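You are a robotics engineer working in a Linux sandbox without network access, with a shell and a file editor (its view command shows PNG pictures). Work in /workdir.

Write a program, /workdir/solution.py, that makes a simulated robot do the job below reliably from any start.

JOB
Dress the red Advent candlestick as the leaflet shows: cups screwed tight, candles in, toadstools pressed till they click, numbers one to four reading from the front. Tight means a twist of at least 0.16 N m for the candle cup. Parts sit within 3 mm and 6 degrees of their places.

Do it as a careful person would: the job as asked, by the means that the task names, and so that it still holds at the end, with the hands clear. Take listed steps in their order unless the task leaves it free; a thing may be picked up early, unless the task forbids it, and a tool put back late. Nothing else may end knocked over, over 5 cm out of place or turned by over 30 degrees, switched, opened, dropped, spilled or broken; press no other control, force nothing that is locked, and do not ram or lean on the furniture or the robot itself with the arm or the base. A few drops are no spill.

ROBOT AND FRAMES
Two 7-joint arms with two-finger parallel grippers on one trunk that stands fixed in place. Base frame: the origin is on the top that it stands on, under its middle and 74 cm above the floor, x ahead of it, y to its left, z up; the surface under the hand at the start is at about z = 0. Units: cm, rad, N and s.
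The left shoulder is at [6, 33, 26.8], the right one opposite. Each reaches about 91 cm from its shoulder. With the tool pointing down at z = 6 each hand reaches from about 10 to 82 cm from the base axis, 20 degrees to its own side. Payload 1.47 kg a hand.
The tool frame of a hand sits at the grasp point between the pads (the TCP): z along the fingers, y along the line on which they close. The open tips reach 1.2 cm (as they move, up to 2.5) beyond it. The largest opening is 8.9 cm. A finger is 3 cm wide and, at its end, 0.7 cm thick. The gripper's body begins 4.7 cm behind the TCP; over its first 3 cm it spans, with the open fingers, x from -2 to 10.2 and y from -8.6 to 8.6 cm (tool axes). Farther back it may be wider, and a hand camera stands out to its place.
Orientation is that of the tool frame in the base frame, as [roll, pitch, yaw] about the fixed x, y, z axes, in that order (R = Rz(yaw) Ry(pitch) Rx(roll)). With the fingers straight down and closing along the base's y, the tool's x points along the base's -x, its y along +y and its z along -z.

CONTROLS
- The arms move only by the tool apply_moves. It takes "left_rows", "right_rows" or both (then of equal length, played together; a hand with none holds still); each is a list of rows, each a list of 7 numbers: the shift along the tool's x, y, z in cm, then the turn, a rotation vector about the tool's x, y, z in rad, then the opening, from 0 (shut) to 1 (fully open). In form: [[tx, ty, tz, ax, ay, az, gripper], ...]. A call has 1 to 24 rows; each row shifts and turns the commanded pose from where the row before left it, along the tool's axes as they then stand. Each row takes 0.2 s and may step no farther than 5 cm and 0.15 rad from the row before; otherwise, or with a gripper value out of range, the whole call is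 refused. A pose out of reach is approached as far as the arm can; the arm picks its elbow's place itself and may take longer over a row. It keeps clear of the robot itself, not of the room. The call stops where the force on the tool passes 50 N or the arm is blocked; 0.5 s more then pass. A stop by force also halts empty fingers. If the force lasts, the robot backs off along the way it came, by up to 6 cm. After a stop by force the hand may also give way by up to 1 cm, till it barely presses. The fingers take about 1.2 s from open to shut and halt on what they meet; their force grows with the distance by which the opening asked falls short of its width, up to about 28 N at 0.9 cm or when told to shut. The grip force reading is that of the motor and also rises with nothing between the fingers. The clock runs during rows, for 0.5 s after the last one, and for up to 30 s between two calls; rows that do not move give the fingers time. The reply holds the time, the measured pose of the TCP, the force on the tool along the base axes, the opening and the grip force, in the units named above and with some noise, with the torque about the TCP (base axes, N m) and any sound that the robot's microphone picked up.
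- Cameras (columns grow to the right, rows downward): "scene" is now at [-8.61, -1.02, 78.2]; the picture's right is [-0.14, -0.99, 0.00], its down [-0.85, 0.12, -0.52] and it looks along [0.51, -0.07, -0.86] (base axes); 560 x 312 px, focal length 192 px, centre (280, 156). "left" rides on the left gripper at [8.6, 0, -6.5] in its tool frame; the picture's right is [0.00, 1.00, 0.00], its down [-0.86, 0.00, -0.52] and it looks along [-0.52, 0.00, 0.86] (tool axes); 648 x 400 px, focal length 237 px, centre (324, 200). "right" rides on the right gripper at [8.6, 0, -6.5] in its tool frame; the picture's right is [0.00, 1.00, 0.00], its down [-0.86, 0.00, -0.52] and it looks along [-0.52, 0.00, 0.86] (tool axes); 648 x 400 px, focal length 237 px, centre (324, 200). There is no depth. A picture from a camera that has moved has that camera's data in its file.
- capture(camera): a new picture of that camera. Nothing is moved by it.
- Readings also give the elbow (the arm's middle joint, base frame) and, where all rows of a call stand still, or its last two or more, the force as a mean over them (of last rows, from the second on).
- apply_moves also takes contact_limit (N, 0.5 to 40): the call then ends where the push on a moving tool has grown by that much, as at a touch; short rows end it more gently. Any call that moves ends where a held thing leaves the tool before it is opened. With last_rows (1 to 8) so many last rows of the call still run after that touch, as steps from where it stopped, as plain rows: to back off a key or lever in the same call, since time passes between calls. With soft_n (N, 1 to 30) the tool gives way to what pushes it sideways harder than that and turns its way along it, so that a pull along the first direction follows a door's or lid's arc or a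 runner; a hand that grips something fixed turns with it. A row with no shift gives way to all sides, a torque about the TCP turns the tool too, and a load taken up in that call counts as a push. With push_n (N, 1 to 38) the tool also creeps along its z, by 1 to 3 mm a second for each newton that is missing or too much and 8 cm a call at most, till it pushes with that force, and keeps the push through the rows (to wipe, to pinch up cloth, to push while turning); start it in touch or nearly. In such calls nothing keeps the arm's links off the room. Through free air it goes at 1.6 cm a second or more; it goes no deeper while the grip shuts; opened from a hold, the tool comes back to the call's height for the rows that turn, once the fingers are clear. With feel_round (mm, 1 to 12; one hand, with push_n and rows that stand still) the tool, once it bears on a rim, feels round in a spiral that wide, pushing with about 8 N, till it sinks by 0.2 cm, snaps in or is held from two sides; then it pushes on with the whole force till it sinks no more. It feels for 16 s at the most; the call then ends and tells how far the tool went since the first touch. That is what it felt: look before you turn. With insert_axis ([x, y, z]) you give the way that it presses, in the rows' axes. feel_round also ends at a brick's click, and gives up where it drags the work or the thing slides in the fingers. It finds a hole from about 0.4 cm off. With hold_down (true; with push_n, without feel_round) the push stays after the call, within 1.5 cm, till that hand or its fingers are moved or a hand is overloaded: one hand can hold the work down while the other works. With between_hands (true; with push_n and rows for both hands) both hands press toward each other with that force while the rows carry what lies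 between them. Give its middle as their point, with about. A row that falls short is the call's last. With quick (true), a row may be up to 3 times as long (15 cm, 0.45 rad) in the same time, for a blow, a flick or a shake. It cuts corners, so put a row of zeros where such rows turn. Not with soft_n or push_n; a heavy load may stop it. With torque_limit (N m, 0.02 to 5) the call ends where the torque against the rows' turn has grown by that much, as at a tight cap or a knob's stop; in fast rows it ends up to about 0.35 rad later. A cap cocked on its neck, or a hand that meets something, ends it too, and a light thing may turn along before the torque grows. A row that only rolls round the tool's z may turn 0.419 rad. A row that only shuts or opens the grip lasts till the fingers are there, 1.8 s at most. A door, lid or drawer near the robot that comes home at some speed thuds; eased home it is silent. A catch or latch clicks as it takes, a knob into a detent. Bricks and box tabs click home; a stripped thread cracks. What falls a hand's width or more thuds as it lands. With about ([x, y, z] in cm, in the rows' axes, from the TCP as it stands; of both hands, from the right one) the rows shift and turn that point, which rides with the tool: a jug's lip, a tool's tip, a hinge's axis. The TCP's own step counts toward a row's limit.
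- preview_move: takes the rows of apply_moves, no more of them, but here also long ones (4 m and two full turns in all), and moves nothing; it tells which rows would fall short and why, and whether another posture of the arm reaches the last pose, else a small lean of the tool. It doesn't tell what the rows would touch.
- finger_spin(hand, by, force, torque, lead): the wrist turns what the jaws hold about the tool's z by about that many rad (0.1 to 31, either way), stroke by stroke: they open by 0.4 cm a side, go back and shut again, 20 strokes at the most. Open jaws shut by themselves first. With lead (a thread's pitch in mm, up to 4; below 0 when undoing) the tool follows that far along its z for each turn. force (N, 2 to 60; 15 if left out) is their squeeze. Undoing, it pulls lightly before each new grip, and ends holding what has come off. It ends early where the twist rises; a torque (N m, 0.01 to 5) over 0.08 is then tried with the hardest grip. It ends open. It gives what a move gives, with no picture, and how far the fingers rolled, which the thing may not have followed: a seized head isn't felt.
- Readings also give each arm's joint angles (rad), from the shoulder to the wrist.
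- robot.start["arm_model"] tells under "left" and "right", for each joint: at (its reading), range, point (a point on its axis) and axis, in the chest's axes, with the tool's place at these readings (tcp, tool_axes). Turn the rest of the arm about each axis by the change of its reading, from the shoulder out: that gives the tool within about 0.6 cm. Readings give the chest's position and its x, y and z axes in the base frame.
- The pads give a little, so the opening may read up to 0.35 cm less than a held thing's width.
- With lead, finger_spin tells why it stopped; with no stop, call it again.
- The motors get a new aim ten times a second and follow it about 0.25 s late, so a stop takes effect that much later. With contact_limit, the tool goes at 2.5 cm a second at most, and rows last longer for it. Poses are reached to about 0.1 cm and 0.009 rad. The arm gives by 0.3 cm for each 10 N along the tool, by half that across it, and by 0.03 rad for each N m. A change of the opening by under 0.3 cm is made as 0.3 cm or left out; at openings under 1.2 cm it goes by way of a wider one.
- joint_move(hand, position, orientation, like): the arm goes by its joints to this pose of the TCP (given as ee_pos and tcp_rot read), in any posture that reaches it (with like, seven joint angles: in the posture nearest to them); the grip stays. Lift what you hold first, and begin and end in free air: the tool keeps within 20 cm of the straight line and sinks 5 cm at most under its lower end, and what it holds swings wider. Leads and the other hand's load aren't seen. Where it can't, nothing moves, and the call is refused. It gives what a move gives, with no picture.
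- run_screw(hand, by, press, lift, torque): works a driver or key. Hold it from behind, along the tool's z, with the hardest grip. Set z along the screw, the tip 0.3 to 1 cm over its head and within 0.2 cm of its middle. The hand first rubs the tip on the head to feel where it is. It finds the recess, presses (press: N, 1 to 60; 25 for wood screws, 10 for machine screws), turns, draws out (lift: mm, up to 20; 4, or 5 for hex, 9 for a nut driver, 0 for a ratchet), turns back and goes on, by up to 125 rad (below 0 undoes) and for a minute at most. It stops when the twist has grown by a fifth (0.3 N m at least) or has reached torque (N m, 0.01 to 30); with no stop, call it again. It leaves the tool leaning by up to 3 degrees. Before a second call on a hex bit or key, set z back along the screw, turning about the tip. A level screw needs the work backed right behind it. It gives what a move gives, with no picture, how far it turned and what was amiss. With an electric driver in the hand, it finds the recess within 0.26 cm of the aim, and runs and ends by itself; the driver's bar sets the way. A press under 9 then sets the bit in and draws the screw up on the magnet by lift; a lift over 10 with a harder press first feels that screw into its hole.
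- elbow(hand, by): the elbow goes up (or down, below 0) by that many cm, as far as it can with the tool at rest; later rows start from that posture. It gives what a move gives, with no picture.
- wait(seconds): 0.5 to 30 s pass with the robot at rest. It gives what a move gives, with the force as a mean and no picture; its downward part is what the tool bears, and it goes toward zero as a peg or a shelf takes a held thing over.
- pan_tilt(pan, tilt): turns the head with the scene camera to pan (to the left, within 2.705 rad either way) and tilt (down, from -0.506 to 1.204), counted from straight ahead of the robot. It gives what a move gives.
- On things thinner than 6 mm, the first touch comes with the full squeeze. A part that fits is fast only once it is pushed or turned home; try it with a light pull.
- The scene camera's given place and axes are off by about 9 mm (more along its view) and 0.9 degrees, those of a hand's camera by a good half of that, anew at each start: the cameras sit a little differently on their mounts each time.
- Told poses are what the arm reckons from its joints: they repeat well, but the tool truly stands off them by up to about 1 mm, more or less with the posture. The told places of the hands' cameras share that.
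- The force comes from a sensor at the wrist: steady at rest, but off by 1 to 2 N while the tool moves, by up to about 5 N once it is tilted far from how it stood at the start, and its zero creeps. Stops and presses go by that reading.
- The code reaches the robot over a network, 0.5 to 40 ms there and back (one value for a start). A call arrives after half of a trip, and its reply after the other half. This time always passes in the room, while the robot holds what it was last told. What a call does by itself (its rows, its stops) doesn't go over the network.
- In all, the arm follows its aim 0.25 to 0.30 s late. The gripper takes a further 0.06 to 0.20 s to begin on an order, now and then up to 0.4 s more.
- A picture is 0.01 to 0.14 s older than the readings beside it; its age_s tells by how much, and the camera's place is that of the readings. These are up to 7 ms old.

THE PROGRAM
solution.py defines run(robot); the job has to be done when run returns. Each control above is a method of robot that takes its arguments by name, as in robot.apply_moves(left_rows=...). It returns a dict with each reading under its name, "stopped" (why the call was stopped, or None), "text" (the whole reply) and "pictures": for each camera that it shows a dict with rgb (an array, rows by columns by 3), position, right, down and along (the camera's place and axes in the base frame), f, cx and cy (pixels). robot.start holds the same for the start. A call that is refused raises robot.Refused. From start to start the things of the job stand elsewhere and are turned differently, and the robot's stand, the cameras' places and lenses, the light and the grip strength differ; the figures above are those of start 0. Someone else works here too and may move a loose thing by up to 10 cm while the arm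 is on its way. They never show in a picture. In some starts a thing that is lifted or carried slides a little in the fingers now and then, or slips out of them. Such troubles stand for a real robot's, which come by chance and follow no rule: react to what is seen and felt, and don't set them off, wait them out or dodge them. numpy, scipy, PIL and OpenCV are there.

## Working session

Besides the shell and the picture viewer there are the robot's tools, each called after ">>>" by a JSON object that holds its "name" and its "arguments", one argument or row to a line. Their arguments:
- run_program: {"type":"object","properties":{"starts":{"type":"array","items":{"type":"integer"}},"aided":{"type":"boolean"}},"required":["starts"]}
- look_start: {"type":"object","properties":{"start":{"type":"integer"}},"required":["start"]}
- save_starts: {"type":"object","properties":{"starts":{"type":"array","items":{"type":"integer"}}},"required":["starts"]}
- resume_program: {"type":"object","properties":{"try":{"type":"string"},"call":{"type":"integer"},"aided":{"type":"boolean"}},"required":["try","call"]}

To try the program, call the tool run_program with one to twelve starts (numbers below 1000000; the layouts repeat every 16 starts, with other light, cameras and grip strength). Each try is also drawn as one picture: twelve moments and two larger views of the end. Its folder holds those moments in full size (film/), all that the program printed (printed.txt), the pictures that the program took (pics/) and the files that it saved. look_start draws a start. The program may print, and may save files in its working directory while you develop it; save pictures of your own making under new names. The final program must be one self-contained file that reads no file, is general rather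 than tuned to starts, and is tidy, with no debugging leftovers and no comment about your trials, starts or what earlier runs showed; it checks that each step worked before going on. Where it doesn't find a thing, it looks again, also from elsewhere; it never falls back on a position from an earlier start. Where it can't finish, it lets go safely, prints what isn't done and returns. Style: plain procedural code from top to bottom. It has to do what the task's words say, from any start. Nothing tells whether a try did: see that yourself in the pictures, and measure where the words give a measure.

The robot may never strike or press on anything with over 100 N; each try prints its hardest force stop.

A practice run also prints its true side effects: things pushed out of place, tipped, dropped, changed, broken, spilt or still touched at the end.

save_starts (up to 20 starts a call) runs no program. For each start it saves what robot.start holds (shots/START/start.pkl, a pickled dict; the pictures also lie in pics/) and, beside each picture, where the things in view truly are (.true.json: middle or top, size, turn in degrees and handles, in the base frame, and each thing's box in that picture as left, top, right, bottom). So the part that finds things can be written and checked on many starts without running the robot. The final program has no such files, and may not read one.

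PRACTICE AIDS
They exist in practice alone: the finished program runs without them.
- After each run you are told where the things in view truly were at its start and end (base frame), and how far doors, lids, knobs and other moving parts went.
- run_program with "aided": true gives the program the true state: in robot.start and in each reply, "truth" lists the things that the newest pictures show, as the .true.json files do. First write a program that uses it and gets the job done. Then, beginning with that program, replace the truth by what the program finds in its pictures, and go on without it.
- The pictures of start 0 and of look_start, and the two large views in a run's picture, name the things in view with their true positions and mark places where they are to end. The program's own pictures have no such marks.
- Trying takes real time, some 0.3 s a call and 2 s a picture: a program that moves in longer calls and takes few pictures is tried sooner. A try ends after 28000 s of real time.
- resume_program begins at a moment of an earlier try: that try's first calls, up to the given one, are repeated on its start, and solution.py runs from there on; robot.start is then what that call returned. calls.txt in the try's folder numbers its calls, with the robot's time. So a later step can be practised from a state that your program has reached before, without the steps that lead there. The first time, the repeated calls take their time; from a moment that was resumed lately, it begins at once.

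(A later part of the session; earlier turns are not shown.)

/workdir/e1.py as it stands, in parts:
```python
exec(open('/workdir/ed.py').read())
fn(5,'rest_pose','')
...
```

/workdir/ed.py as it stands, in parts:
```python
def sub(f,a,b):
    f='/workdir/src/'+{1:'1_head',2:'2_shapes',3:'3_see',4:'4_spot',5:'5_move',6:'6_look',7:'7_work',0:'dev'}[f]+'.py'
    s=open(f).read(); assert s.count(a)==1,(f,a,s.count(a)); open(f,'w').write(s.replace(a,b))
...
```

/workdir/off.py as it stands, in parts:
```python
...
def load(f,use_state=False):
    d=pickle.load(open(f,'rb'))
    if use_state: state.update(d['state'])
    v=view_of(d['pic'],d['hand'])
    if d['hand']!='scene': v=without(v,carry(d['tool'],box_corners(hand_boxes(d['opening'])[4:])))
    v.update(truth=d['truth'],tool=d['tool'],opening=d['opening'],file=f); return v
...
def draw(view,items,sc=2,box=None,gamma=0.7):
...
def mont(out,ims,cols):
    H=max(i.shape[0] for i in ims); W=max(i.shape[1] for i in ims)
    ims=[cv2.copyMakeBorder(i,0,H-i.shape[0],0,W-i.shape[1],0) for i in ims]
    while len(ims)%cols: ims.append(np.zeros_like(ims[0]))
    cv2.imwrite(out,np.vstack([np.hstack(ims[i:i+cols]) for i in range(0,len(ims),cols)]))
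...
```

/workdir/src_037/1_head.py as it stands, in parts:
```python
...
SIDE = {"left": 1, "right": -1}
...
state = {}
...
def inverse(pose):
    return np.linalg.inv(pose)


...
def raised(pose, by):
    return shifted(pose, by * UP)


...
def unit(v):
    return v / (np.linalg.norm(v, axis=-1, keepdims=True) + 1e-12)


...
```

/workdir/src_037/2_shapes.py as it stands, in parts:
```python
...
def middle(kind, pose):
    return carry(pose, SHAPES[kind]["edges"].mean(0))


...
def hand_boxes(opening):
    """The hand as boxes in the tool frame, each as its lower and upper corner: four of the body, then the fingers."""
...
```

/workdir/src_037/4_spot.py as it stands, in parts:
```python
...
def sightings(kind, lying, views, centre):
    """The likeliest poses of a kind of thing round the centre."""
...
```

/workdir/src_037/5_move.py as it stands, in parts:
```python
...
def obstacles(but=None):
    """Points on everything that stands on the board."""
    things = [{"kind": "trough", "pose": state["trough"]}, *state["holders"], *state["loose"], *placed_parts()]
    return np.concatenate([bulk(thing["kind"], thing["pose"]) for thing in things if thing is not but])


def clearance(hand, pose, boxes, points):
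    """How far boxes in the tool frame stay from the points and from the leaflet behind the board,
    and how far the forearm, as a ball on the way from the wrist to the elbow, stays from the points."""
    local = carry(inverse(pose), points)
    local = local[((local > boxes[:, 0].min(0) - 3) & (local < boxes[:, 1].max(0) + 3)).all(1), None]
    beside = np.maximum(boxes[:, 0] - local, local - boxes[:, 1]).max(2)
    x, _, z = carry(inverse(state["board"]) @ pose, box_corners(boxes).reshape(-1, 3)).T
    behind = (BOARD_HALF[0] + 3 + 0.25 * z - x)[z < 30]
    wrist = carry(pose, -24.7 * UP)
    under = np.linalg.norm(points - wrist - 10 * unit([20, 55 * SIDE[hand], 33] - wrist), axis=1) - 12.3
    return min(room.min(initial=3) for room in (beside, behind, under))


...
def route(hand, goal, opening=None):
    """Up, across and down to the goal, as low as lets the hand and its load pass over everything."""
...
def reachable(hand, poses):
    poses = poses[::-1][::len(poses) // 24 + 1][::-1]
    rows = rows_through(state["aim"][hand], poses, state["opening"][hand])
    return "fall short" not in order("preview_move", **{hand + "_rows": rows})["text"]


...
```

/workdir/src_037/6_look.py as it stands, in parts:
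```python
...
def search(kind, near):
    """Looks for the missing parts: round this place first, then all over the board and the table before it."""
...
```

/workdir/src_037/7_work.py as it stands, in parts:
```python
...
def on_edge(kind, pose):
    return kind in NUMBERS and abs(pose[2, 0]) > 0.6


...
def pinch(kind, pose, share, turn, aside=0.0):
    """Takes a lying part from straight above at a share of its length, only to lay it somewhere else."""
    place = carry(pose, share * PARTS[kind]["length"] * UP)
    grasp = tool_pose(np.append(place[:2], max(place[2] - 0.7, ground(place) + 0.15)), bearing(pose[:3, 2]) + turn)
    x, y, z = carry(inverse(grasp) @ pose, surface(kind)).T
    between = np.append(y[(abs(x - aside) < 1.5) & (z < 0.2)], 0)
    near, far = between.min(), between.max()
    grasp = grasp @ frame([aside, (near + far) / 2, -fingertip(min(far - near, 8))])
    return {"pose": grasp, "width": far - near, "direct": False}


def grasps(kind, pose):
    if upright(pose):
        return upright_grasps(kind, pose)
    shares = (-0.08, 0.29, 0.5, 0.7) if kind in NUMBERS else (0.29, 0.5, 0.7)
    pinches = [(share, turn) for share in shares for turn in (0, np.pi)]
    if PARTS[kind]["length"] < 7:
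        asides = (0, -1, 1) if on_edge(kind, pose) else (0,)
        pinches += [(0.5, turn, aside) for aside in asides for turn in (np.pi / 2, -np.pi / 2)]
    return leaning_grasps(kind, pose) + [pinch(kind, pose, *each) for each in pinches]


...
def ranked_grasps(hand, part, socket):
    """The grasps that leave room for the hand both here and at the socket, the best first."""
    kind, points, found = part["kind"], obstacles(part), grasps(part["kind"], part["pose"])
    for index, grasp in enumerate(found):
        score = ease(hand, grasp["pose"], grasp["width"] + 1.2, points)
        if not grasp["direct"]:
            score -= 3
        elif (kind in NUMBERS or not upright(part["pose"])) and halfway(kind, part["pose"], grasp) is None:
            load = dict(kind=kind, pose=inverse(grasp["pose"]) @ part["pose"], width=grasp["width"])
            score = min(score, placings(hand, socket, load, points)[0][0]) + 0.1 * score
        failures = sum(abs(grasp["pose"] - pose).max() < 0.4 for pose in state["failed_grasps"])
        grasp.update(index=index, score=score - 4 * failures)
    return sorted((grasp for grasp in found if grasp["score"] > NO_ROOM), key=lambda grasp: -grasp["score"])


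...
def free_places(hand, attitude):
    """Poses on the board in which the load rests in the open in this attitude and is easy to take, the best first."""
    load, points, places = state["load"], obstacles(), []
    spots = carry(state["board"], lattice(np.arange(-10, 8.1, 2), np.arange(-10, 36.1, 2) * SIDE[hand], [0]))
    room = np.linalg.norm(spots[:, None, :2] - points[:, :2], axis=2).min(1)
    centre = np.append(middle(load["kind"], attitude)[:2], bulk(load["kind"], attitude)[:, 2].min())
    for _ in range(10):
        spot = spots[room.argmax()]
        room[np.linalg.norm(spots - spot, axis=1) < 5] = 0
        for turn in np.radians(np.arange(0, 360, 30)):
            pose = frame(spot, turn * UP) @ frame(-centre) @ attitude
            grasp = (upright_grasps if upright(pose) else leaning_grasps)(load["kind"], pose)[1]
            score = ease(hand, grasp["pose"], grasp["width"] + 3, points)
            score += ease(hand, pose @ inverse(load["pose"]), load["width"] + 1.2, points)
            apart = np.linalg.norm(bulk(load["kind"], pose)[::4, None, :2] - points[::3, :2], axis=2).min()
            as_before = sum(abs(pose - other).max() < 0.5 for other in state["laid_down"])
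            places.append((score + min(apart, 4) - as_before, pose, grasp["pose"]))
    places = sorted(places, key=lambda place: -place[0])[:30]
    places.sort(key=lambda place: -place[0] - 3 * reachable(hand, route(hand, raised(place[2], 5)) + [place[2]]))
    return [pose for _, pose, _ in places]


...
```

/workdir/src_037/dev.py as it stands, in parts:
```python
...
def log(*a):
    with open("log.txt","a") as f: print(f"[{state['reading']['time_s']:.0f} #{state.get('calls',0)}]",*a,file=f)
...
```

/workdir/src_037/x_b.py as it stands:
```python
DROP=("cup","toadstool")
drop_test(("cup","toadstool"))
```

```bash
cd /workdir; ./dl.sh 037_start2 037_start11 037_start7 037_start10 037_start14 037_start1 | cut -c1-900; grep -c 'leant on' runs/037_*/log.txt; grep END runs/037_*/log.txt | cut -c1-330
```

```text
== 037_start2
cup: l11(1.19) t0 DROP#98 inser-#98 put_d found0.41 l9(1.13) t0 sits+ 
cup: l13(1.2) t0 DROP#160 inser-#160 put_d found0.39 l15(0.68) t0 sits+ 
cup: l8(-1.85) t102 put_d found0.54 r1(0.41) t102 DROP#293 inser-#293 put_d found0.61 r1(1.21) t58 feel_+ sits+ 
cup: l6(-1.86) t102 put_d found0.56 r1(0.41) t102 DROP#431 inser-#431 put_d found0.61 r1(0.43) t102 sits+ 
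toadstool: r16(1.0) t0 DROP#492 inser-#492 put_d found0.61 r13(0.98) t0 feel_+ sits+ 
toadstool: r12(0.98) t0 DROP#563 inser-#563 put_d found0.61 r1(0.8) t72 feel_+ sits+ 
toadstool: r3(-2.22) t72 put_d found0.65 r1(0.87) t73 DROP#702 inser-#702 put_d found0.62 r0(-10.35) t72 pick-#733 found0.55 r2(-10.45) t72 pick-#766 found0.57 r1(-14.33) t72 pick-#796 found0.57 r2(-14.46) t72 pick-#826 found0.56 NOAPPROACH found0.56 NOAPPROACH found0.56 NOAPPROACH found0.56 NOAPPROACH found0.55 NOAPPROACH found0.56 NOAPPROACH FAILED
== 037_start11
cup: l11(1.2) t0 DROP#95 inser-#95 put_d found0.41 l10(1.2) t0 sits+ 
cup: l12(1.19) t0 pick-#139 found0.41 l14(1.2) t0 DROP#174 inser-#174 put_d found0.41 l5(0.61) t0 feel_+ sits+ 
cup: l10(0.5) t0 DROP#250 inser-#250 put_d found0.41 l11(1.2) t0 sits+ 
cup: l15(0.72) t0 DROP#309 inser-#309 put_d found0.41 l6(1.15) t0 sits+ 
toadstool: r16(0.99) t0 DROP#377 inser-#377 put_d found0.58 r12(0.98) t0 feel_+ sits+ 
toadstool: r2(0.43) t72 DROP#450 inser-#450 put_d miss*3 found0.49 r2(0.23) t92 feel_-#623 feel_-#707 feel_+ sits-#844 found0.65 r2(-1.58) t156 put_d found0.63 l1(0.7) t92 feel_+ sits+ 
toadstool: l4(-2.63) t72 pick-#989 right hand): the arm was blocked (arm near the robot's body) found0.51 l3(-5.25) t72 pick-#1046 found0.50 l10(-6.08) t72 put_d found0.60 l1(0.8) t73 DROP#1171 inser-#1171 put_d found0.71 l2(-0.82) t72 feel_+ sits+
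== 037_start7
cup: l12(1.19) t0 pick-#83 found l10(1.19) t0 DROP#115 inser-#115 put_d found l10(1.19) t0 sits+ 
cup: l3(0.94) t0 DROP#175 inser-#175 put_d found l9(1.19) t0 sits+ 
cup: l15(1.14) t0 DROP#231 inser-#231 put_d found l11(1.17) t0 sits+ 
cup: l13(1.19) t0 DROP#287 inser-#287 put_d found0.55 l1(1.11) t58 sits+ 
toadstool: r15(1.0) t0 DROP#348 inser-#348 put_d found0.54 r2(-1.64) t72 feel_+ sits+ 
toadstool: r15(0.98) t0 DROP#422 inser-#422 put_d found0.70 r12(0.98) t0 feel_+ sits+ 
toadstool: r2(0.36) t72 DROP#491 inser-#491 put_d found0.64 r2(-0.15) t72 feel_+ sits+
== 037_start10
cup: l10(1.16) t0 DROP#97 inser-#97 put_d found0.60 l11(1.2) t0 sits+ 
cup: l14(1.16) t0 DROP#155 inser-#155 put_d found0.59 l13(1.2) t0 sits+ 
cup: l1(0.39) t102 DROP#213 inser-#213 put_d found0.50 l5(-2.17) t102 put_d found0.46 r1(0.46) t102 sits+ 
cup: l6(-6.08) t61 pick-#351 found0.62 l2(-8.82) t61 pick-#380 found0.61 l5(-10.28) t61 pick-#409 found0.62 l2(-12.8) t61 pick-#438 found0.62 l6(-14.13) t61 pick-#466 found0.62 l5(-14.28) t61 pick-#495 found0.63 NOAPPROACH found0.60 NOAPPROACH found0.63 NOAPPROACH found0.61 NOAPPROACH found0.64 NOAPPROACH found0.63 NOAPPROACH FAILED 
toadstool: r16(1.0) t0 DROP#625 inser-#625 put_d found0.70 r13(0.98) t0 feel_+ sits+ 
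toadstool: r12(0.98) t0 DROP#703 inser-#703 put_d found0.57 r0(0.33) t72 feel_+ sits+ 
toadstool: r8(-1.83) t157 put_d found0.68 l2(1.07) t157 put_d found0.62 l10(-1.87) t92 put_d found0.45 r1(0.95) t92 DROP#980 inser-#980 put_d found0.61 r2(-0.01) t72 feel_+ sits+
== 037_start14
cup: l10(1.2) t0 DROP#96 inser-#96 put_d found0.69 l2(0.97) t0 sits+ 
cup: l12(1.19) t0 DROP#164 inser-#164 put_d found0.59 l14(1.12) t0 sits+ 
cup: l1(0.48) t102 DROP#223 inser-#223 put_d found0.55 l1(0.44) t102 ft hand): the arm was blocked (forearm on something outside) pick-#255 found0.58 l9(-1.84) t102 put_d found0.48 r1(0.07) t101 pick-#352 found0.47 r9(-1.88) t101 put_d found0.57 r1(0.37) t101 sits+ 
cup: l9(-1.87) t102 put_d found0.55 l3(-1.87) t101 put_d found0.54 l10(-1.87) t101 put_d found0.56 l10(-2.03) t101 put_d found0.58 l3(-1.83) t101 put_d found0.56 l9(-1.86) t101 put_d found0.51 l3(-1.81) t101 put_d found0.59 l10(-1.85) t101 put_d found0.57 l10(-1.83) t101 put_d found0.58 l10(-1.8) t101 put_d found0.60 l10(-1.82) t101 put_d found0.55 l1(0.51) t101 DROP#1181 inser-#1181 put_d FAILED 
toadstool: r13(0.98) t0 DROP#1203 inser-#1203 put_d found0.61 r12(0.98) t0 feel_+ sits+ 
toadstool: r0(0.75) t72 DROP#1278 inser-#1278 put_d found0.68 r2(0.57) t72 feel_+ sits+ 
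toadstool: r10(-1.84) t92 put_d found0.66 r1(1.02) t92 DROP#1433 inser-#1433 put_d miss*12 found0.32 l6(-5.91) t0 pick-#1711 miss found0.38 r2(-2.03) t0 pick-#1750 FAILED
== 037_start1
cup: l10(1.16) t0 DROP#106 inser-#106 put_d found0.56 r13(1.14) t0 sits+ 
cup: l11(1.19) t0 DROP#173 inser-#173 put_d found0.56 l13(1.19) t0 sits+ 
cup: NOAPPROACH found0.56 NOAPPROACH found0.56 NOAPPROACH miss found0.56 NOAPPROACH found0.56 NOAPPROACH found0.56 NOAPPROACH found0.56 NOAPPROACH miss found0.56 NOAPPROACH found0.56 NOAPPROACH l15(1.14) t0 DROP#888 inser-#888 put_d FAILED 
cup: found0.56 NOAPPROACH found0.56 l10(1.2) t0 DROP#1021 inser-#1021 put_d found0.56 l10(1.2) t0 sits+ 
toadstool: r16(0.99) t0 DROP#1082 inser-#1082 put_d found0.58 r12(0.98) t0 feel_+ sits+ 
toadstool: r2(0.55) t72 DROP#1160 inser-#1160 put_d found0.60 r2(0.53) t72 pick-#1199 found0.63 r9(-1.88) t121 pick-#1219 miss*3 found0.44 r3(-1.93) t121 put_d miss found0.38 r0(0.93) t121 feel_-#1491 feel_-#1577 feel_-#1675 inser-#1676 put_d found0.69 r1(1.21) t72 pick-#1714 found0.65 r0(0.96) t72 feel_+ sits+ 
toadstool: r10(-2.97) t72 put_d found0.69 r1(1.17) t73 DROP#1875 inser-#1875 put_d found0.53 l9(-1.85) t73 pick-#1909 found0.53 l3(-1.9) t73 pick-#1939 found0.55 l5(-1.91) t73 pick-#1969 found0.53 l7(-1.91) t73 put_d found0.70 r0(0.59) t73 feel_+ sits+
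runs/037_start1/log.txt:0
runs/037_start10/log.txt:0
runs/037_start11/log.txt:0
runs/037_start14/log.txt:3
runs/037_start2/log.txt:0
runs/037_start7/log.txt:0
runs/037_start1/log.txt:[1941 #2101] END []
runs/037_start10/log.txt:[1352 #1039] END [('candle cup', [34.7, 17.0, 2.8], 61)]
runs/037_start11/log.txt:[1484 #1233] END []
runs/037_start14/log.txt:[1961 #1753] END [('wooden toadstool', [54.1, -14.2, 1.5], 75)]
runs/037_start2/log.txt:[1302 #940] END [('wooden toadstool', [25.5, -8.0, 2.1], 72)]
runs/037_start7/log.txt:[751 #557] END []
```

```bash
cd /workdir && grep 'leant on' runs/037_start14/log.txt | cut -c1-400; awk '/===== cup \(12.6/{f=1} f' runs/037_start14/log.txt | grep -v 'fitted pick\|find_parts' | cut -c1-210 | awk '/preview/{n++; if(n<=2) print; next} {if(n>2) print "   ... " n " previews"; n=0; print}' | head -60
```

```text
[373 #250]        apply_ l {'contact_limit': 4} [27.99 11.75  4.81] F [-0.5  0.2 -1.2] [ 82.8 -55.   -1.4] op 6.01 q7 0.668 the left forearm leant on something, up to 51 N / hardest press of base, trunk or arm so far: 50 N / stopped in row 17 (left hand): the arm was blocked (forearm on something outside)
[374 #251]        apply_ l {} [27.98 11.72  4.76] F [-0.6 -0.1 -1.5] [ 82.9 -54.9  -1.6] op 5.2 q7 0.667 the left forearm leant on something, up to 10 N / hardest press of base, trunk or arm so far: 50 N
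[376 #252]        apply_ l {} [27.9  11.81  9.71] F [-0.2  0.1 -1.3] [ 82.8 -54.9  -1.4] op 5.2 q7 0.716 the left forearm leant on something, up to 10 N / hardest press of base, trunk or arm so far: 50 N
[602 #453] fit_part ===== cup (12.6, 2.0)
[606 #455]        apply_ r {} [ 26.8  -50.02  30.99] F [-0.1  0.3  0.7] [-153.4   -0.1   -0. ] op 5.16 q7 -0.218 hardest press of base, trunk or arm so far: 50 N
[606 #456]        joint_ r {} [ 27.01 -49.96  30.99] F [0.1 0.1 0.6] [-152.9    0.1    0.1] op 5.16 q7 -0.243 hardest press of base, trunk or arm so far: 50 N
[609 #458]        apply_ l {} [27.57 11.3   9.41] F [-0.2  0.1 -0.4] [173.3  -0.   -0.4] op 7.16 q7 0.869 hardest press of base, trunk or arm so far: 50 N
[609 #458]    approach -> left (9, False, -1.87, 4.18) [27.35  9.44  3.17]
[612 #461]        apply_ l {} [27.52 11.32  9.44] F [-0.1  0.4  0. ] [173.2  -0.2  -0.1] op 6.16 q7 0.869 hardest press of base, trunk or arm so far: 50 N
[613 #462]        apply_ l {} [27.52 11.29  9.55] F [ 0.   0.  -0.1] [173.3  -0.2  -0.1] op 6.2 q7 0.869 hardest press of base, trunk or arm so far: 50 N
[617 #463]        apply_ l {'contact_limit': 4} [27.56 11.35  4.4 ] F [0. 0. 0.] [173.3  -0.1   0.2] op 6.16 q7 0.796 hardest press of base, trunk or arm so far: 50 N
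[618 #464]        apply_ l {} [27.57 11.34  4.43] F [-0.1  0.2 -0.1] [173.3  -0.2   0.3] op 6.16 q7 0.796 hardest press of base, trunk or arm so far: 50 N
[620 #465]        apply_ l {} [27.57 11.32  4.5 ] F [0.  0.  0.5] [173.2  -0.2   0.3] op 3.8 q7 0.798 hardest press of base, trunk or arm so far: 50 N
[621 #466]        apply_ l {} [27.57 11.32  4.5 ] F [-0.1  0.   0.4] [173.2  -0.2   0.3] op 3.8 q7 0.798 hardest press of base, trunk or arm so far: 50 N
[622 #467]        apply_ l {} [27.49 11.35  7.44] F [-0.4 -0.1 -1.5] [173.3  -0.1  -0.1] op 3.8 q7 0.845 hardest press of base, trunk or arm so far: 50 N
[622 #467]    pick -> True left op 3.8 angles [173.  -0.  -0.] [-0.01  1.89  1.27]
[622 #468]       preview l left hand would fall short: row 6, 7, 8, 9 (row 6: joint 4 at its end (1 is at the shoulder); short by 0.7 cm and 0.122 rad; no clear posture reaches the last pose from here; it does 
[622 #469]       preview l left hand would fall short: row 8, 9 (row 8: the arm would meet the robot's body; short by 1.2 cm and 0.122 rad; no clear posture reaches the last pose from here; it does with the too
   ... 27 previews
[627 #499]        apply_ l {} [25.46 10.56  7.33] F [-0.1  0.1 -1.2] [-96.8  -0.3   0.2] op 3.8 q7 2.381 hardest press of base, trunk or arm so far: 50 N
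[631 #500]        apply_ l {'contact_limit': 3} [25.51 10.52  4.48] F [-0.5  0.6  0.3] [-96.8  -0.2   0.3] op 3.8 q7 2.368 hardest press of base, trunk or arm so far: 50 N / stopped in row 18 (left hand): CONTA
[632 #501]        apply_ l {} [25.51 10.52  4.47] F [-0.1  0.3  0.1] [-96.8  -0.2   0.3] op 4.97 q7 2.368 hardest press of base, trunk or arm so far: 50 N
[635 #502]        apply_ l {} [25.42 10.57  9.48] F [-0.1  0.2 -0.1] [-96.8  -0.2   0.3] op 4.97 q7 2.377 hardest press of base, trunk or arm so far: 50 N
[635 #502]    put_down -> None
[636 #504]        apply_ l {} [26.56 13.19 20.19] F [-0.1  0.2  0.4] [-114.    -8.3    0.2] op 8.88 q7 2.143 hardest press of base, trunk or arm so far: 50 N
[640 #508]        apply_ l {} [28.15  9.99 20.12] F [-0.2  0.1  0. ] [169.4  -8.3  -0.2] op 8.88 q7 0.962 hardest press of base, trunk or arm so far: 50 N
[644 #512]        apply_ l {} [25.58  7.77 20.16] F [0.  0.4 0. ] [92.6 -8.7 -0.3] op 8.88 q7 -0.23 hardest press of base, trunk or arm so far: 50 N
[648 #516]        apply_ l {} [22.72  9.85 20.14] F [-0.3  0.1 -0.1] [15.7 -8.6 -0.1] op 8.88 q7 -1.368 hardest press of base, trunk or arm so far: 50 N
[649 #519]       preview l left hand would fall short: row 8, 9, 10, 11, 12 (row 8: joint 4 at its end (1 is at the shoulder); short by 1.1 cm and 0.279 rad; another posture of the arm reaches the last pose)
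[662 #521]        apply_ l {} [25.86 10.19  9.43] F [0.1 0.2 0.2] [172.7   0.3   0.1] op 7.16 q7 0.979 hardest press of base, trunk or arm so far: 50 N
[662 #521]    approach -> left (3, False, -1.87, 4.0) [26.97 10.04  3.  ]
[665 #524]        apply_ l {} [25.86 10.18  9.45] F [-0.1  0.3  0.1] [172.5   0.2   0.1] op 5.95 q7 0.976 hardest press of base, trunk or arm so far: 50 N
[666 #525]        apply_ l {} [25.86 10.18  9.55] F [-0.2  0.5  0.2] [172.5   0.2   0.1] op 5.95 q7 0.977 hardest press of base, trunk or arm so far: 50 N
[670 #526]        apply_ l {'contact_limit': 4} [25.92 10.15  4.59] F [0.1 0.  0.2] [172.5  -0.2  -0. ] op 5.95 q7 0.918 hardest press of base, trunk or arm so far: 50 N
[670 #527]        apply_ l {} [25.92 10.15  4.59] F [-0.1  0.1  0.3] [172.5  -0.2  -0. ] op 5.95 q7 0.916 hardest press of base, trunk or arm so far: 50 N
[672 #528]        apply_ l {} [25.92 10.15  4.59] F [-0.1  0.2  0.6] [172.5  -0.2  -0. ] op 3.93 q7 0.916 hardest press of base, trunk or arm so far: 50 N
[674 #529]        apply_ l {} [25.92 10.15  4.59] F [0.1 0.  0.3] [172.5  -0.2  -0. ] op 3.93 q7 0.916 hardest press of base, trunk or arm so far: 50 N
[675 #530]        apply_ l {} [25.88 10.21  7.56] F [-0.1  0.2 -1.2] [172.5  -0.2  -0. ] op 3.93 q7 0.962 hardest press of base, trunk or arm so far: 50 N
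[675 #530]    pick -> True left op 3.93 angles [172.  -0.  -0.] [ 1.05 -0.03  1.56]
[675 #531]       preview l left hand would fall short: row 4, 5, 6, 7, 8, 9 (row 4: the arm would meet the robot's body; short by 1.4 cm and 0.07 rad; no clear posture reaches the last pose from here; it does w
[675 #532]       preview l left hand would fall short: row 5, 6, 7, 8, 9 (row 5: joint 4 at its end (1 is at the shoulder); short by 0.4 cm and 0.052 rad; no clear posture reaches the last pose from here; it do
   ... 22 previews
[678 #562]        apply_ l {} [26.3  22.87  7.72] F [-0.2 -0.1 -1. ] [-157.6   -0.1    0. ] op 3.93 q7 1.241 hardest press of base, trunk or arm so far: 50 N
[682 #563]        apply_ l {'contact_limit': 3} [26.33 22.84  4.59] F [-0.4  0.5  0.5] [-157.7   -0.1   -0.1] op 3.93 q7 1.243 hardest press of base, trunk or arm so far: 50 N / stopped in row 18 (left hand): C
[683 #564]        apply_ l {} [26.33 22.84  4.59] F [-0.1  0.5  0.2] [-157.7   -0.1   -0.1] op 5.16 q7 1.243 hardest press of base, trunk or arm so far: 50 N
[685 #565]        apply_ l {} [26.34 22.8   9.55] F [0.1 0.5 0.2] [-157.7   -0.2    0. ] op 5.16 q7 1.222 hardest press of base, trunk or arm so far: 50 N
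[685 #565]    put_down -> None
[688 #567]        apply_ l {} [26.39 25.56 20.11] F [-0.1  0.5 -0.1] [-91.7  -8.8   0.1] op 8.84 q7 2.189 hardest press of base, trunk or arm so far: 50 N
[692 #571]        apply_ l {} [29.13 23.34 20.17] F [-0.2  0.5  0.4] [-168.4   -8.4    0. ] op 8.84 q7 1.101 hardest press of base, trunk or arm so far: 50 N
[696 #575]        apply_ l {} [27.52 20.21 20.17] F [-0.5  0.3  0.2] [114.8  -8.8  -0.1] op 8.84 q7 -0.01 hardest press of base, trunk or arm so far: 50 N
[700 #579]        apply_ l {} [24.16 21.01 20.14] F [-0.2  0.5  0. ] [38.2 -8.7 -0.1] op 8.84 q7 -1.107 hardest press of base, trunk or arm so far: 50 N
[701 #582]       preview l left hand would fall short: row 6, 7, 8, 9, 10, 11, 12, 13 (row 6: joint 2, 4 at its end (1 is at the shoulder); short by 0.3 cm and 0.052 rad; another posture of the arm reaches the 
[712 #584]        apply_ l {} [25.6  22.53  9.32] F [-0.1  0.4  0.2] [112.2   0.1  -0. ] op 7.16 q7 0.026 hardest press of base, trunk or arm so far: 50 N
[712 #584]    approach -> left (10, False, -1.87, 4.13) [27.33 23.21  3.01]
[714 #587]        apply_ l {} [25.61 22.54  9.4 ] F [-0.2  0.1  0.1] [112.3   0.1  -0. ] op 6.16 q7 0.028 hardest press of base, trunk or arm so far: 50 N
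[715 #588]        apply_ l {} [25.61 22.54  9.4 ] F [-0.1  0.4  0.2] [112.3   0.1  -0. ] op 6.16 q7 0.028 hardest press of base, trunk or arm so far: 50 N
[719 #589]        apply_ l {'contact_limit': 4} [25.61 22.55  4.52] F [0.  0.3 0. ] [112.2   0.1  -0. ] op 6.16 q7 0.082 hardest press of base, trunk or arm so far: 50 N
[720 #590]        apply_ l {} [25.61 22.54  4.4 ] F [-0.1  0.4  0.2] [112.3   0.1  -0. ] op 6.16 q7 0.084 hardest press of base, trunk or arm so far: 50 N
[722 #591]        apply_ l {} [25.59 22.55  4.41] F [-0.3  0.4  0.2] [112.2   0.2  -0. ] op 3.8 q7 0.084 hardest press of base, trunk or arm so far: 50 N
[723 #592]        apply_ l {} [25.59 22.55  4.41] F [-0.1  0.1  0.3] [112.3   0.2  -0. ] op 3.8 q7 0.084 hardest press of base, trunk or arm so far: 50 N
[725 #593]        apply_ l {} [25.58 22.57  7.43] F [-0.1  0.4 -1.4] [112.3   0.2  -0. ] op 3.8 q7 0.042 hardest press of base, trunk or arm so far: 50 N
[725 #593]    pick -> True left op 3.8 angles [112.   0.  -0.] [ 0.03 -1.84  1.33]
[725 #594]       preview l left hand would fall short: row 3, 4, 5, 6, 7, 8, 9, 10 (row 3: the arm would meet the robot's body; short by 0.4 cm and 0.087 rad; no clear posture reaches the last pose from here; i
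```

```bash
cd /workdir && cat > solution.py <<'P'
import numpy as np, cv2
def run(robot):
    s=robot.start
    print(s['left_elbow'],s['left_joint angles'],s['left_ee_pos'],s['left_tcp_rot'])
    robot.pan_tilt(pan=0.8,tilt=1.0)
    robot.capture(camera='scene')
P
```

```text
(no output)
```

>>> {"name": "resume_program", "arguments": {
  "try": "037_start14",
  "call": 250
}}

```text
start 14: the program ran to its end; ended at 375 s after 2 calls; force stops 0; side effects: advent candle is still touched; picture: runs/038_start14/film.png
truly, at the start (base frame, cm): candle trough middle [33.5, -2.9, 3.1], turned 71.0 degrees; advent candle middle [39.1, 23.5, 6.9], turned -90.0 degrees; advent candle middle [39.1, 32.0, 6.9], turned -90.0 degrees; advent candle middle [46.6, 23.5, 6.9], turned -90.0 degrees; advent candle middle [46.6, 32.0, 6.9], turned -90.0 degrees; number one sign middle [31.3, -36.0, 4.2], turned -90.0 degrees; number two sign middle [23.8, -27.6, 4.2], turned -90.0 degrees; number three sign middle [23.8, -36.1, 4.2], turned -90.0 degrees; number four sign middle [31.3, -27.6, 4.2], turned -90.0 degrees; candle cup middle [21.8, 23.0, 2.8], turned -69.0 degrees; candle cup middle [23.6, 31.9, 2.8], turned -90.0 degrees; candle cup middle [33.0, 22.9, 2.8], turned 13.0 degrees; candle cup middle [31.1, 32.0, 2.8], turned -90.0 degrees; wooden toadstool middle [39.7, -24.5, 3.6], turned -90.0 degrees; wooden toadstool middle [39.8, -31.5, 3.6], turned -90.0 degrees; wooden toadstool middle [37.2, -39.1, 2.4], turned -162.0 degrees
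truly, at the end (base frame, cm): candle trough middle [33.5, -2.9, 3.1], turned 71.0 degrees; advent candle middle [39.1, 23.5, 6.9], turned -90.0 degrees; advent candle middle [39.3, 31.9, 6.9], turned -90.0 degrees; advent candle middle [46.6, 23.5, 6.9], turned -90.0 degrees; advent candle middle [46.6, 32.0, 6.9], turned -90.0 degrees; number one sign middle [31.3, -36.0, 4.2], turned -90.0 degrees; number two sign middle [23.8, -27.6, 4.2], turned -90.0 degrees; number three sign middle [23.8, -36.1, 4.2], turned -90.0 degrees; number four sign middle [31.3, -27.6, 4.2], turned -90.0 degrees; candle cup middle [27.6, 11.3, 2.8], turned -1.0 degrees; candle cup middle [23.3, 30.2, 2.8], turned 177.0 degrees; candle cup middle [27.5, -14.2, 6.3], turned 100.0 degrees; candle cup middle [30.2, -6.2, 6.3], turned 176.0 degrees; wooden toadstool middle [39.7, -24.5, 3.6], turned -90.0 degrees; wooden toadstool middle [39.8, -31.5, 3.6], turned -90.0 degrees; wooden toadstool middle [37.2, -39.1, 2.4], turned -161.0 degrees
[22.4, 53.38, 40.9] [2.091, -0.962, -2.241, 2.522, -2.646, -0.37, 0.668] [28.01, 11.77, 4.82] [-3.1, -0.958, -1.73]
```

```bash
cd /workdir && cat > t_w1.py <<'P'
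exec(open('/workdir/off.py').read())
ims=[]
for run,kind,pos in (('037_start2','toadstool',[25.5,-8,2.1]),('037_start10','cup',[34.7,17,2.8]),('037_start11','toadstool',None)):
    for f in sorted(glob.glob(f'runs/{run}/*pick*.pkl')):
        v=load(f,True); state['placed']=[p for p in state['placed'] if p[0]!='x']
        n=int(f.split('/')[-1][:3])
        if pos is None and n<128: continue
        if pos is None: 
            import re
            L=[l for l in open(f'runs/{run}/log.txt') if 'fitted pick' in l and 950<int(re.search(r'#(\d+)',l)[1])<1046]; 
            if n!=int(re.search(r'shot (\d+)',L[-1])[1]): continue
        elif np.linalg.norm(v['tool'][:2,3]-pos[:2])>5: continue
        vs=[load(g) for k in range(n-4,n) for g in glob.glob(f'runs/{run}/{k:03d}_survey*.pkl')]
        if len(vs)<3: continue
        c=v['tool'][:3,3].copy(); c[2]=1
        S=[s for s in sorted(sightings(kind,True,vs,c),key=lambda s:-s['match']) if np.linalg.norm(middle(kind,s['pose'])[:2]-c[:2])<6]; s=S[0]; pts=obstacles()
        print(run,n,s['match'],(inverse(state['trough'])@s['pose'])[:3,2:].T)
        for share in (0.5,0.7):
          for aside in (0,-1,1):
            print(share,aside,[round(float(clearance('right',g['pose'],hand_boxes(g['width']+1.2),pts)),1) for turn in np.radians(np.arange(0,360,30)) for g in [pinch(kind,s['pose'],share,turn,aside)]])
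        ims+=[draw(x,[(kind,s['pose'])],2,(middle(kind,s['pose']),160)) for x in vs[:4]]
        break
mont('v/a.png',ims,4)
P
python t_w1.py
```

```text
037_start2 57 0.294806467405797 [[ 0.02  0.39 -0.92]
 [ 9.85 10.33  1.59]]
0.5 0 [2.0, 2.3, 2.2, 2.4, 2.5, 2.6, 2.2, 2.3, 2.2, 2.4, 2.5, 1.9]
0.5 -1 [2.0, 2.3, 2.6, 2.1, 1.9, 2.1, 2.9, 2.3, 2.1, 2.6, 2.5, 1.9]
0.5 1 [2.0, 2.3, 2.1, 2.6, 2.5, 2.9, 2.2, 2.3, 2.6, 2.1, 1.9, 2.0]
0.7 0 [1.8, 1.9, 1.7, 1.9, 1.7, 2.6, 1.8, 1.9, 2.1, 2.2, 1.7, 1.0]
0.7 -1 [1.7, 1.9, 1.7, 1.9, 1.7, 1.7, 2.7, 1.9, 1.7, 2.1, 2.3, 1.0]
0.7 1 [2.0, 1.9, 1.7, 1.9, 1.7, 2.7, 1.7, 1.9, 2.1, 2.1, 1.7, 1.0]
037_start10 52 0.6149399626989144 [[-0.82  0.32  0.48]
 [-8.28 -7.85 -2.26]]
0.5 0 [-0.1, -0.4, -0.6, -0.4, 0.3, -0.4, -0.1, -0.4, -0.6, -0.4, 0.3, -0.4]
0.5 -1 [-0.5, -0.2, -0.6, 0.6, 1.1, -0.4, -0.5, -0.5, -0.5, -0.6, -0.3, -0.5]
0.5 1 [-0.5, -0.5, -0.5, -0.6, -0.3, -0.5, -0.5, -0.2, -0.6, 0.6, 1.1, -0.4]
0.7 0 [-0.5, -0.4, -0.5, -0.4, -0.0, -0.4, -0.5, -0.4, -0.5, -0.4, -0.0, -0.4]
0.7 -1 [-0.4, -0.2, -0.5, 0.6, 0.8, -0.4, -0.1, -0.4, -0.5, -0.5, -0.3, -0.5]
0.7 1 [-0.1, -0.4, -0.5, -0.5, -0.3, -0.5, -0.4, -0.2, -0.5, 0.6, 0.8, -0.4]
```

View /workdir/v/a.png

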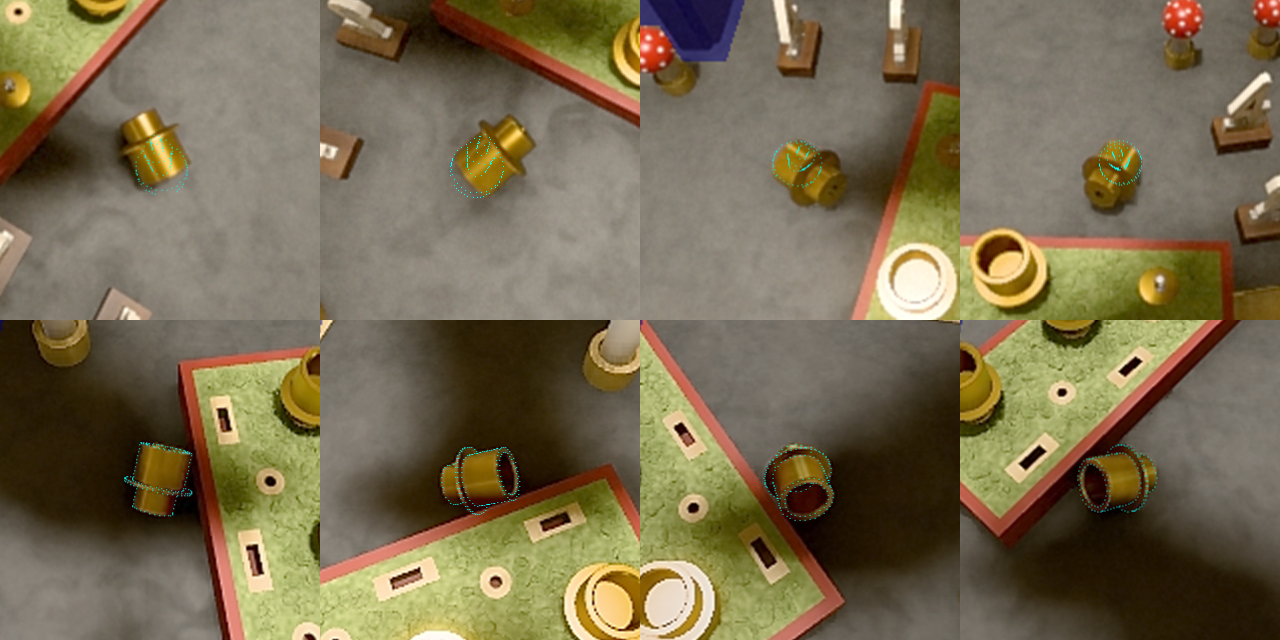

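```bash
cd /workdir && python - <<'P'
exec(open('/workdir/ed.py').read())
sub(7,'''    return {"pose": grasp, "width": far - near, "direct": False}''','''    return {"pose": grasp, "width": far - near, "direct": False, "askew": abs(aside) + abs(np.sin(2 * turn))}''')
sub(7,'''        asides = (0, -1, 1) if on_edge(kind, pose) else (0,)
        pinches += [(0.5, turn, aside) for aside in asides for turn in (np.pi / 2, -np.pi / 2)]
''','''        pinches += [(0.5, turn, aside) for aside in (0, -1, 1) for turn in np.radians([90, -90, 60, -60, 120, -120])]
''')
sub(7,'''            score -= 3
''','''            score -= 3 + 1.4 * grasp["askew"]
''')
sub(7,'''    places = sorted(places, key=lambda place: -place[0])[:30]
    places.sort(key=lambda place: -place[0] - 3 * reachable(hand, route(hand, raised(place[2], 5)) + [place[2]]))
    return [pose for _, pose, _ in places]
''','''    places.sort(key=lambda place: -place[0])
    handy = []
    for score, pose, grasp in places:
        if len(handy) < 4 and score > places[0][0] - 3 and reachable(hand, route(hand, raised(grasp, 5)) + [grasp]):
            handy.append(pose)
    return handy + [pose for _, pose, _ in places]
''')
sub(5,'''    and how far the forearm, as a ball on the way from the wrist to the elbow, stays from the points."""''','''    and how far the forearm, as two balls from the wrist toward the elbow, stays from the points."""''')
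sub(5,'''    under = np.linalg.norm(points - wrist - 10 * unit([20, 55 * SIDE[hand], 33] - wrist), axis=1) - 12.3
''','''    forearm = [wrist, wrist + 10 * unit([20, 55 * SIDE[hand], 33] - wrist)]
    under = np.linalg.norm(points[:, None] - forearm, axis=2) - [11.3, 12.3]
''')
P
awk 'length>120' src/[1-7]_*.py; timeout 570 python t_stock.py 020_start41 020_start43 020_start44 020_start45 021_start48 021_start49 021_start52 021_start54 021_start56 021_start62; ./mk.sh src/dev.py src/x_drop.py src/x_b.py
```

```text
020_start41 18s missing=[] holders=5 toad t87 m0.63 e0.3 g10(-2.5)
020_start43 15s missing=[] holders=5 toad t90 m0.53 e0.2 g7(-2.3)
020_start44 16s missing=[] holders=5 toad t83 m0.50 e0.1 g10(-1.9)
020_start45 18s missing=[] holders=5 toad t87 m0.52 e0.1 g12(-4.0)
021_start48 16s missing=[] holders=5 toad t84 m0.58 e0.1 g1(-1.5)
021_start49 18s missing=[] holders=5 toad t91 m0.61 e0.1 g9(-2.0)
021_start52 16s missing=[] holders=5 toad t91 m0.56 e0.2 g10(-1.9)
021_start54 17s missing=[] holders=5 toad t83 m0.45 e0.2 g10(-1.9)
021_start56 19s missing=[] holders=6 toad t71 m0.66 e0.0 g10(-2.1) toad t91 m0.60 e0.1 g10(-1.9)
021_start62 18s missing=[] holders=5 toad t84 m0.57 e0.0 g10(-1.8)
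1551 solution.py
```

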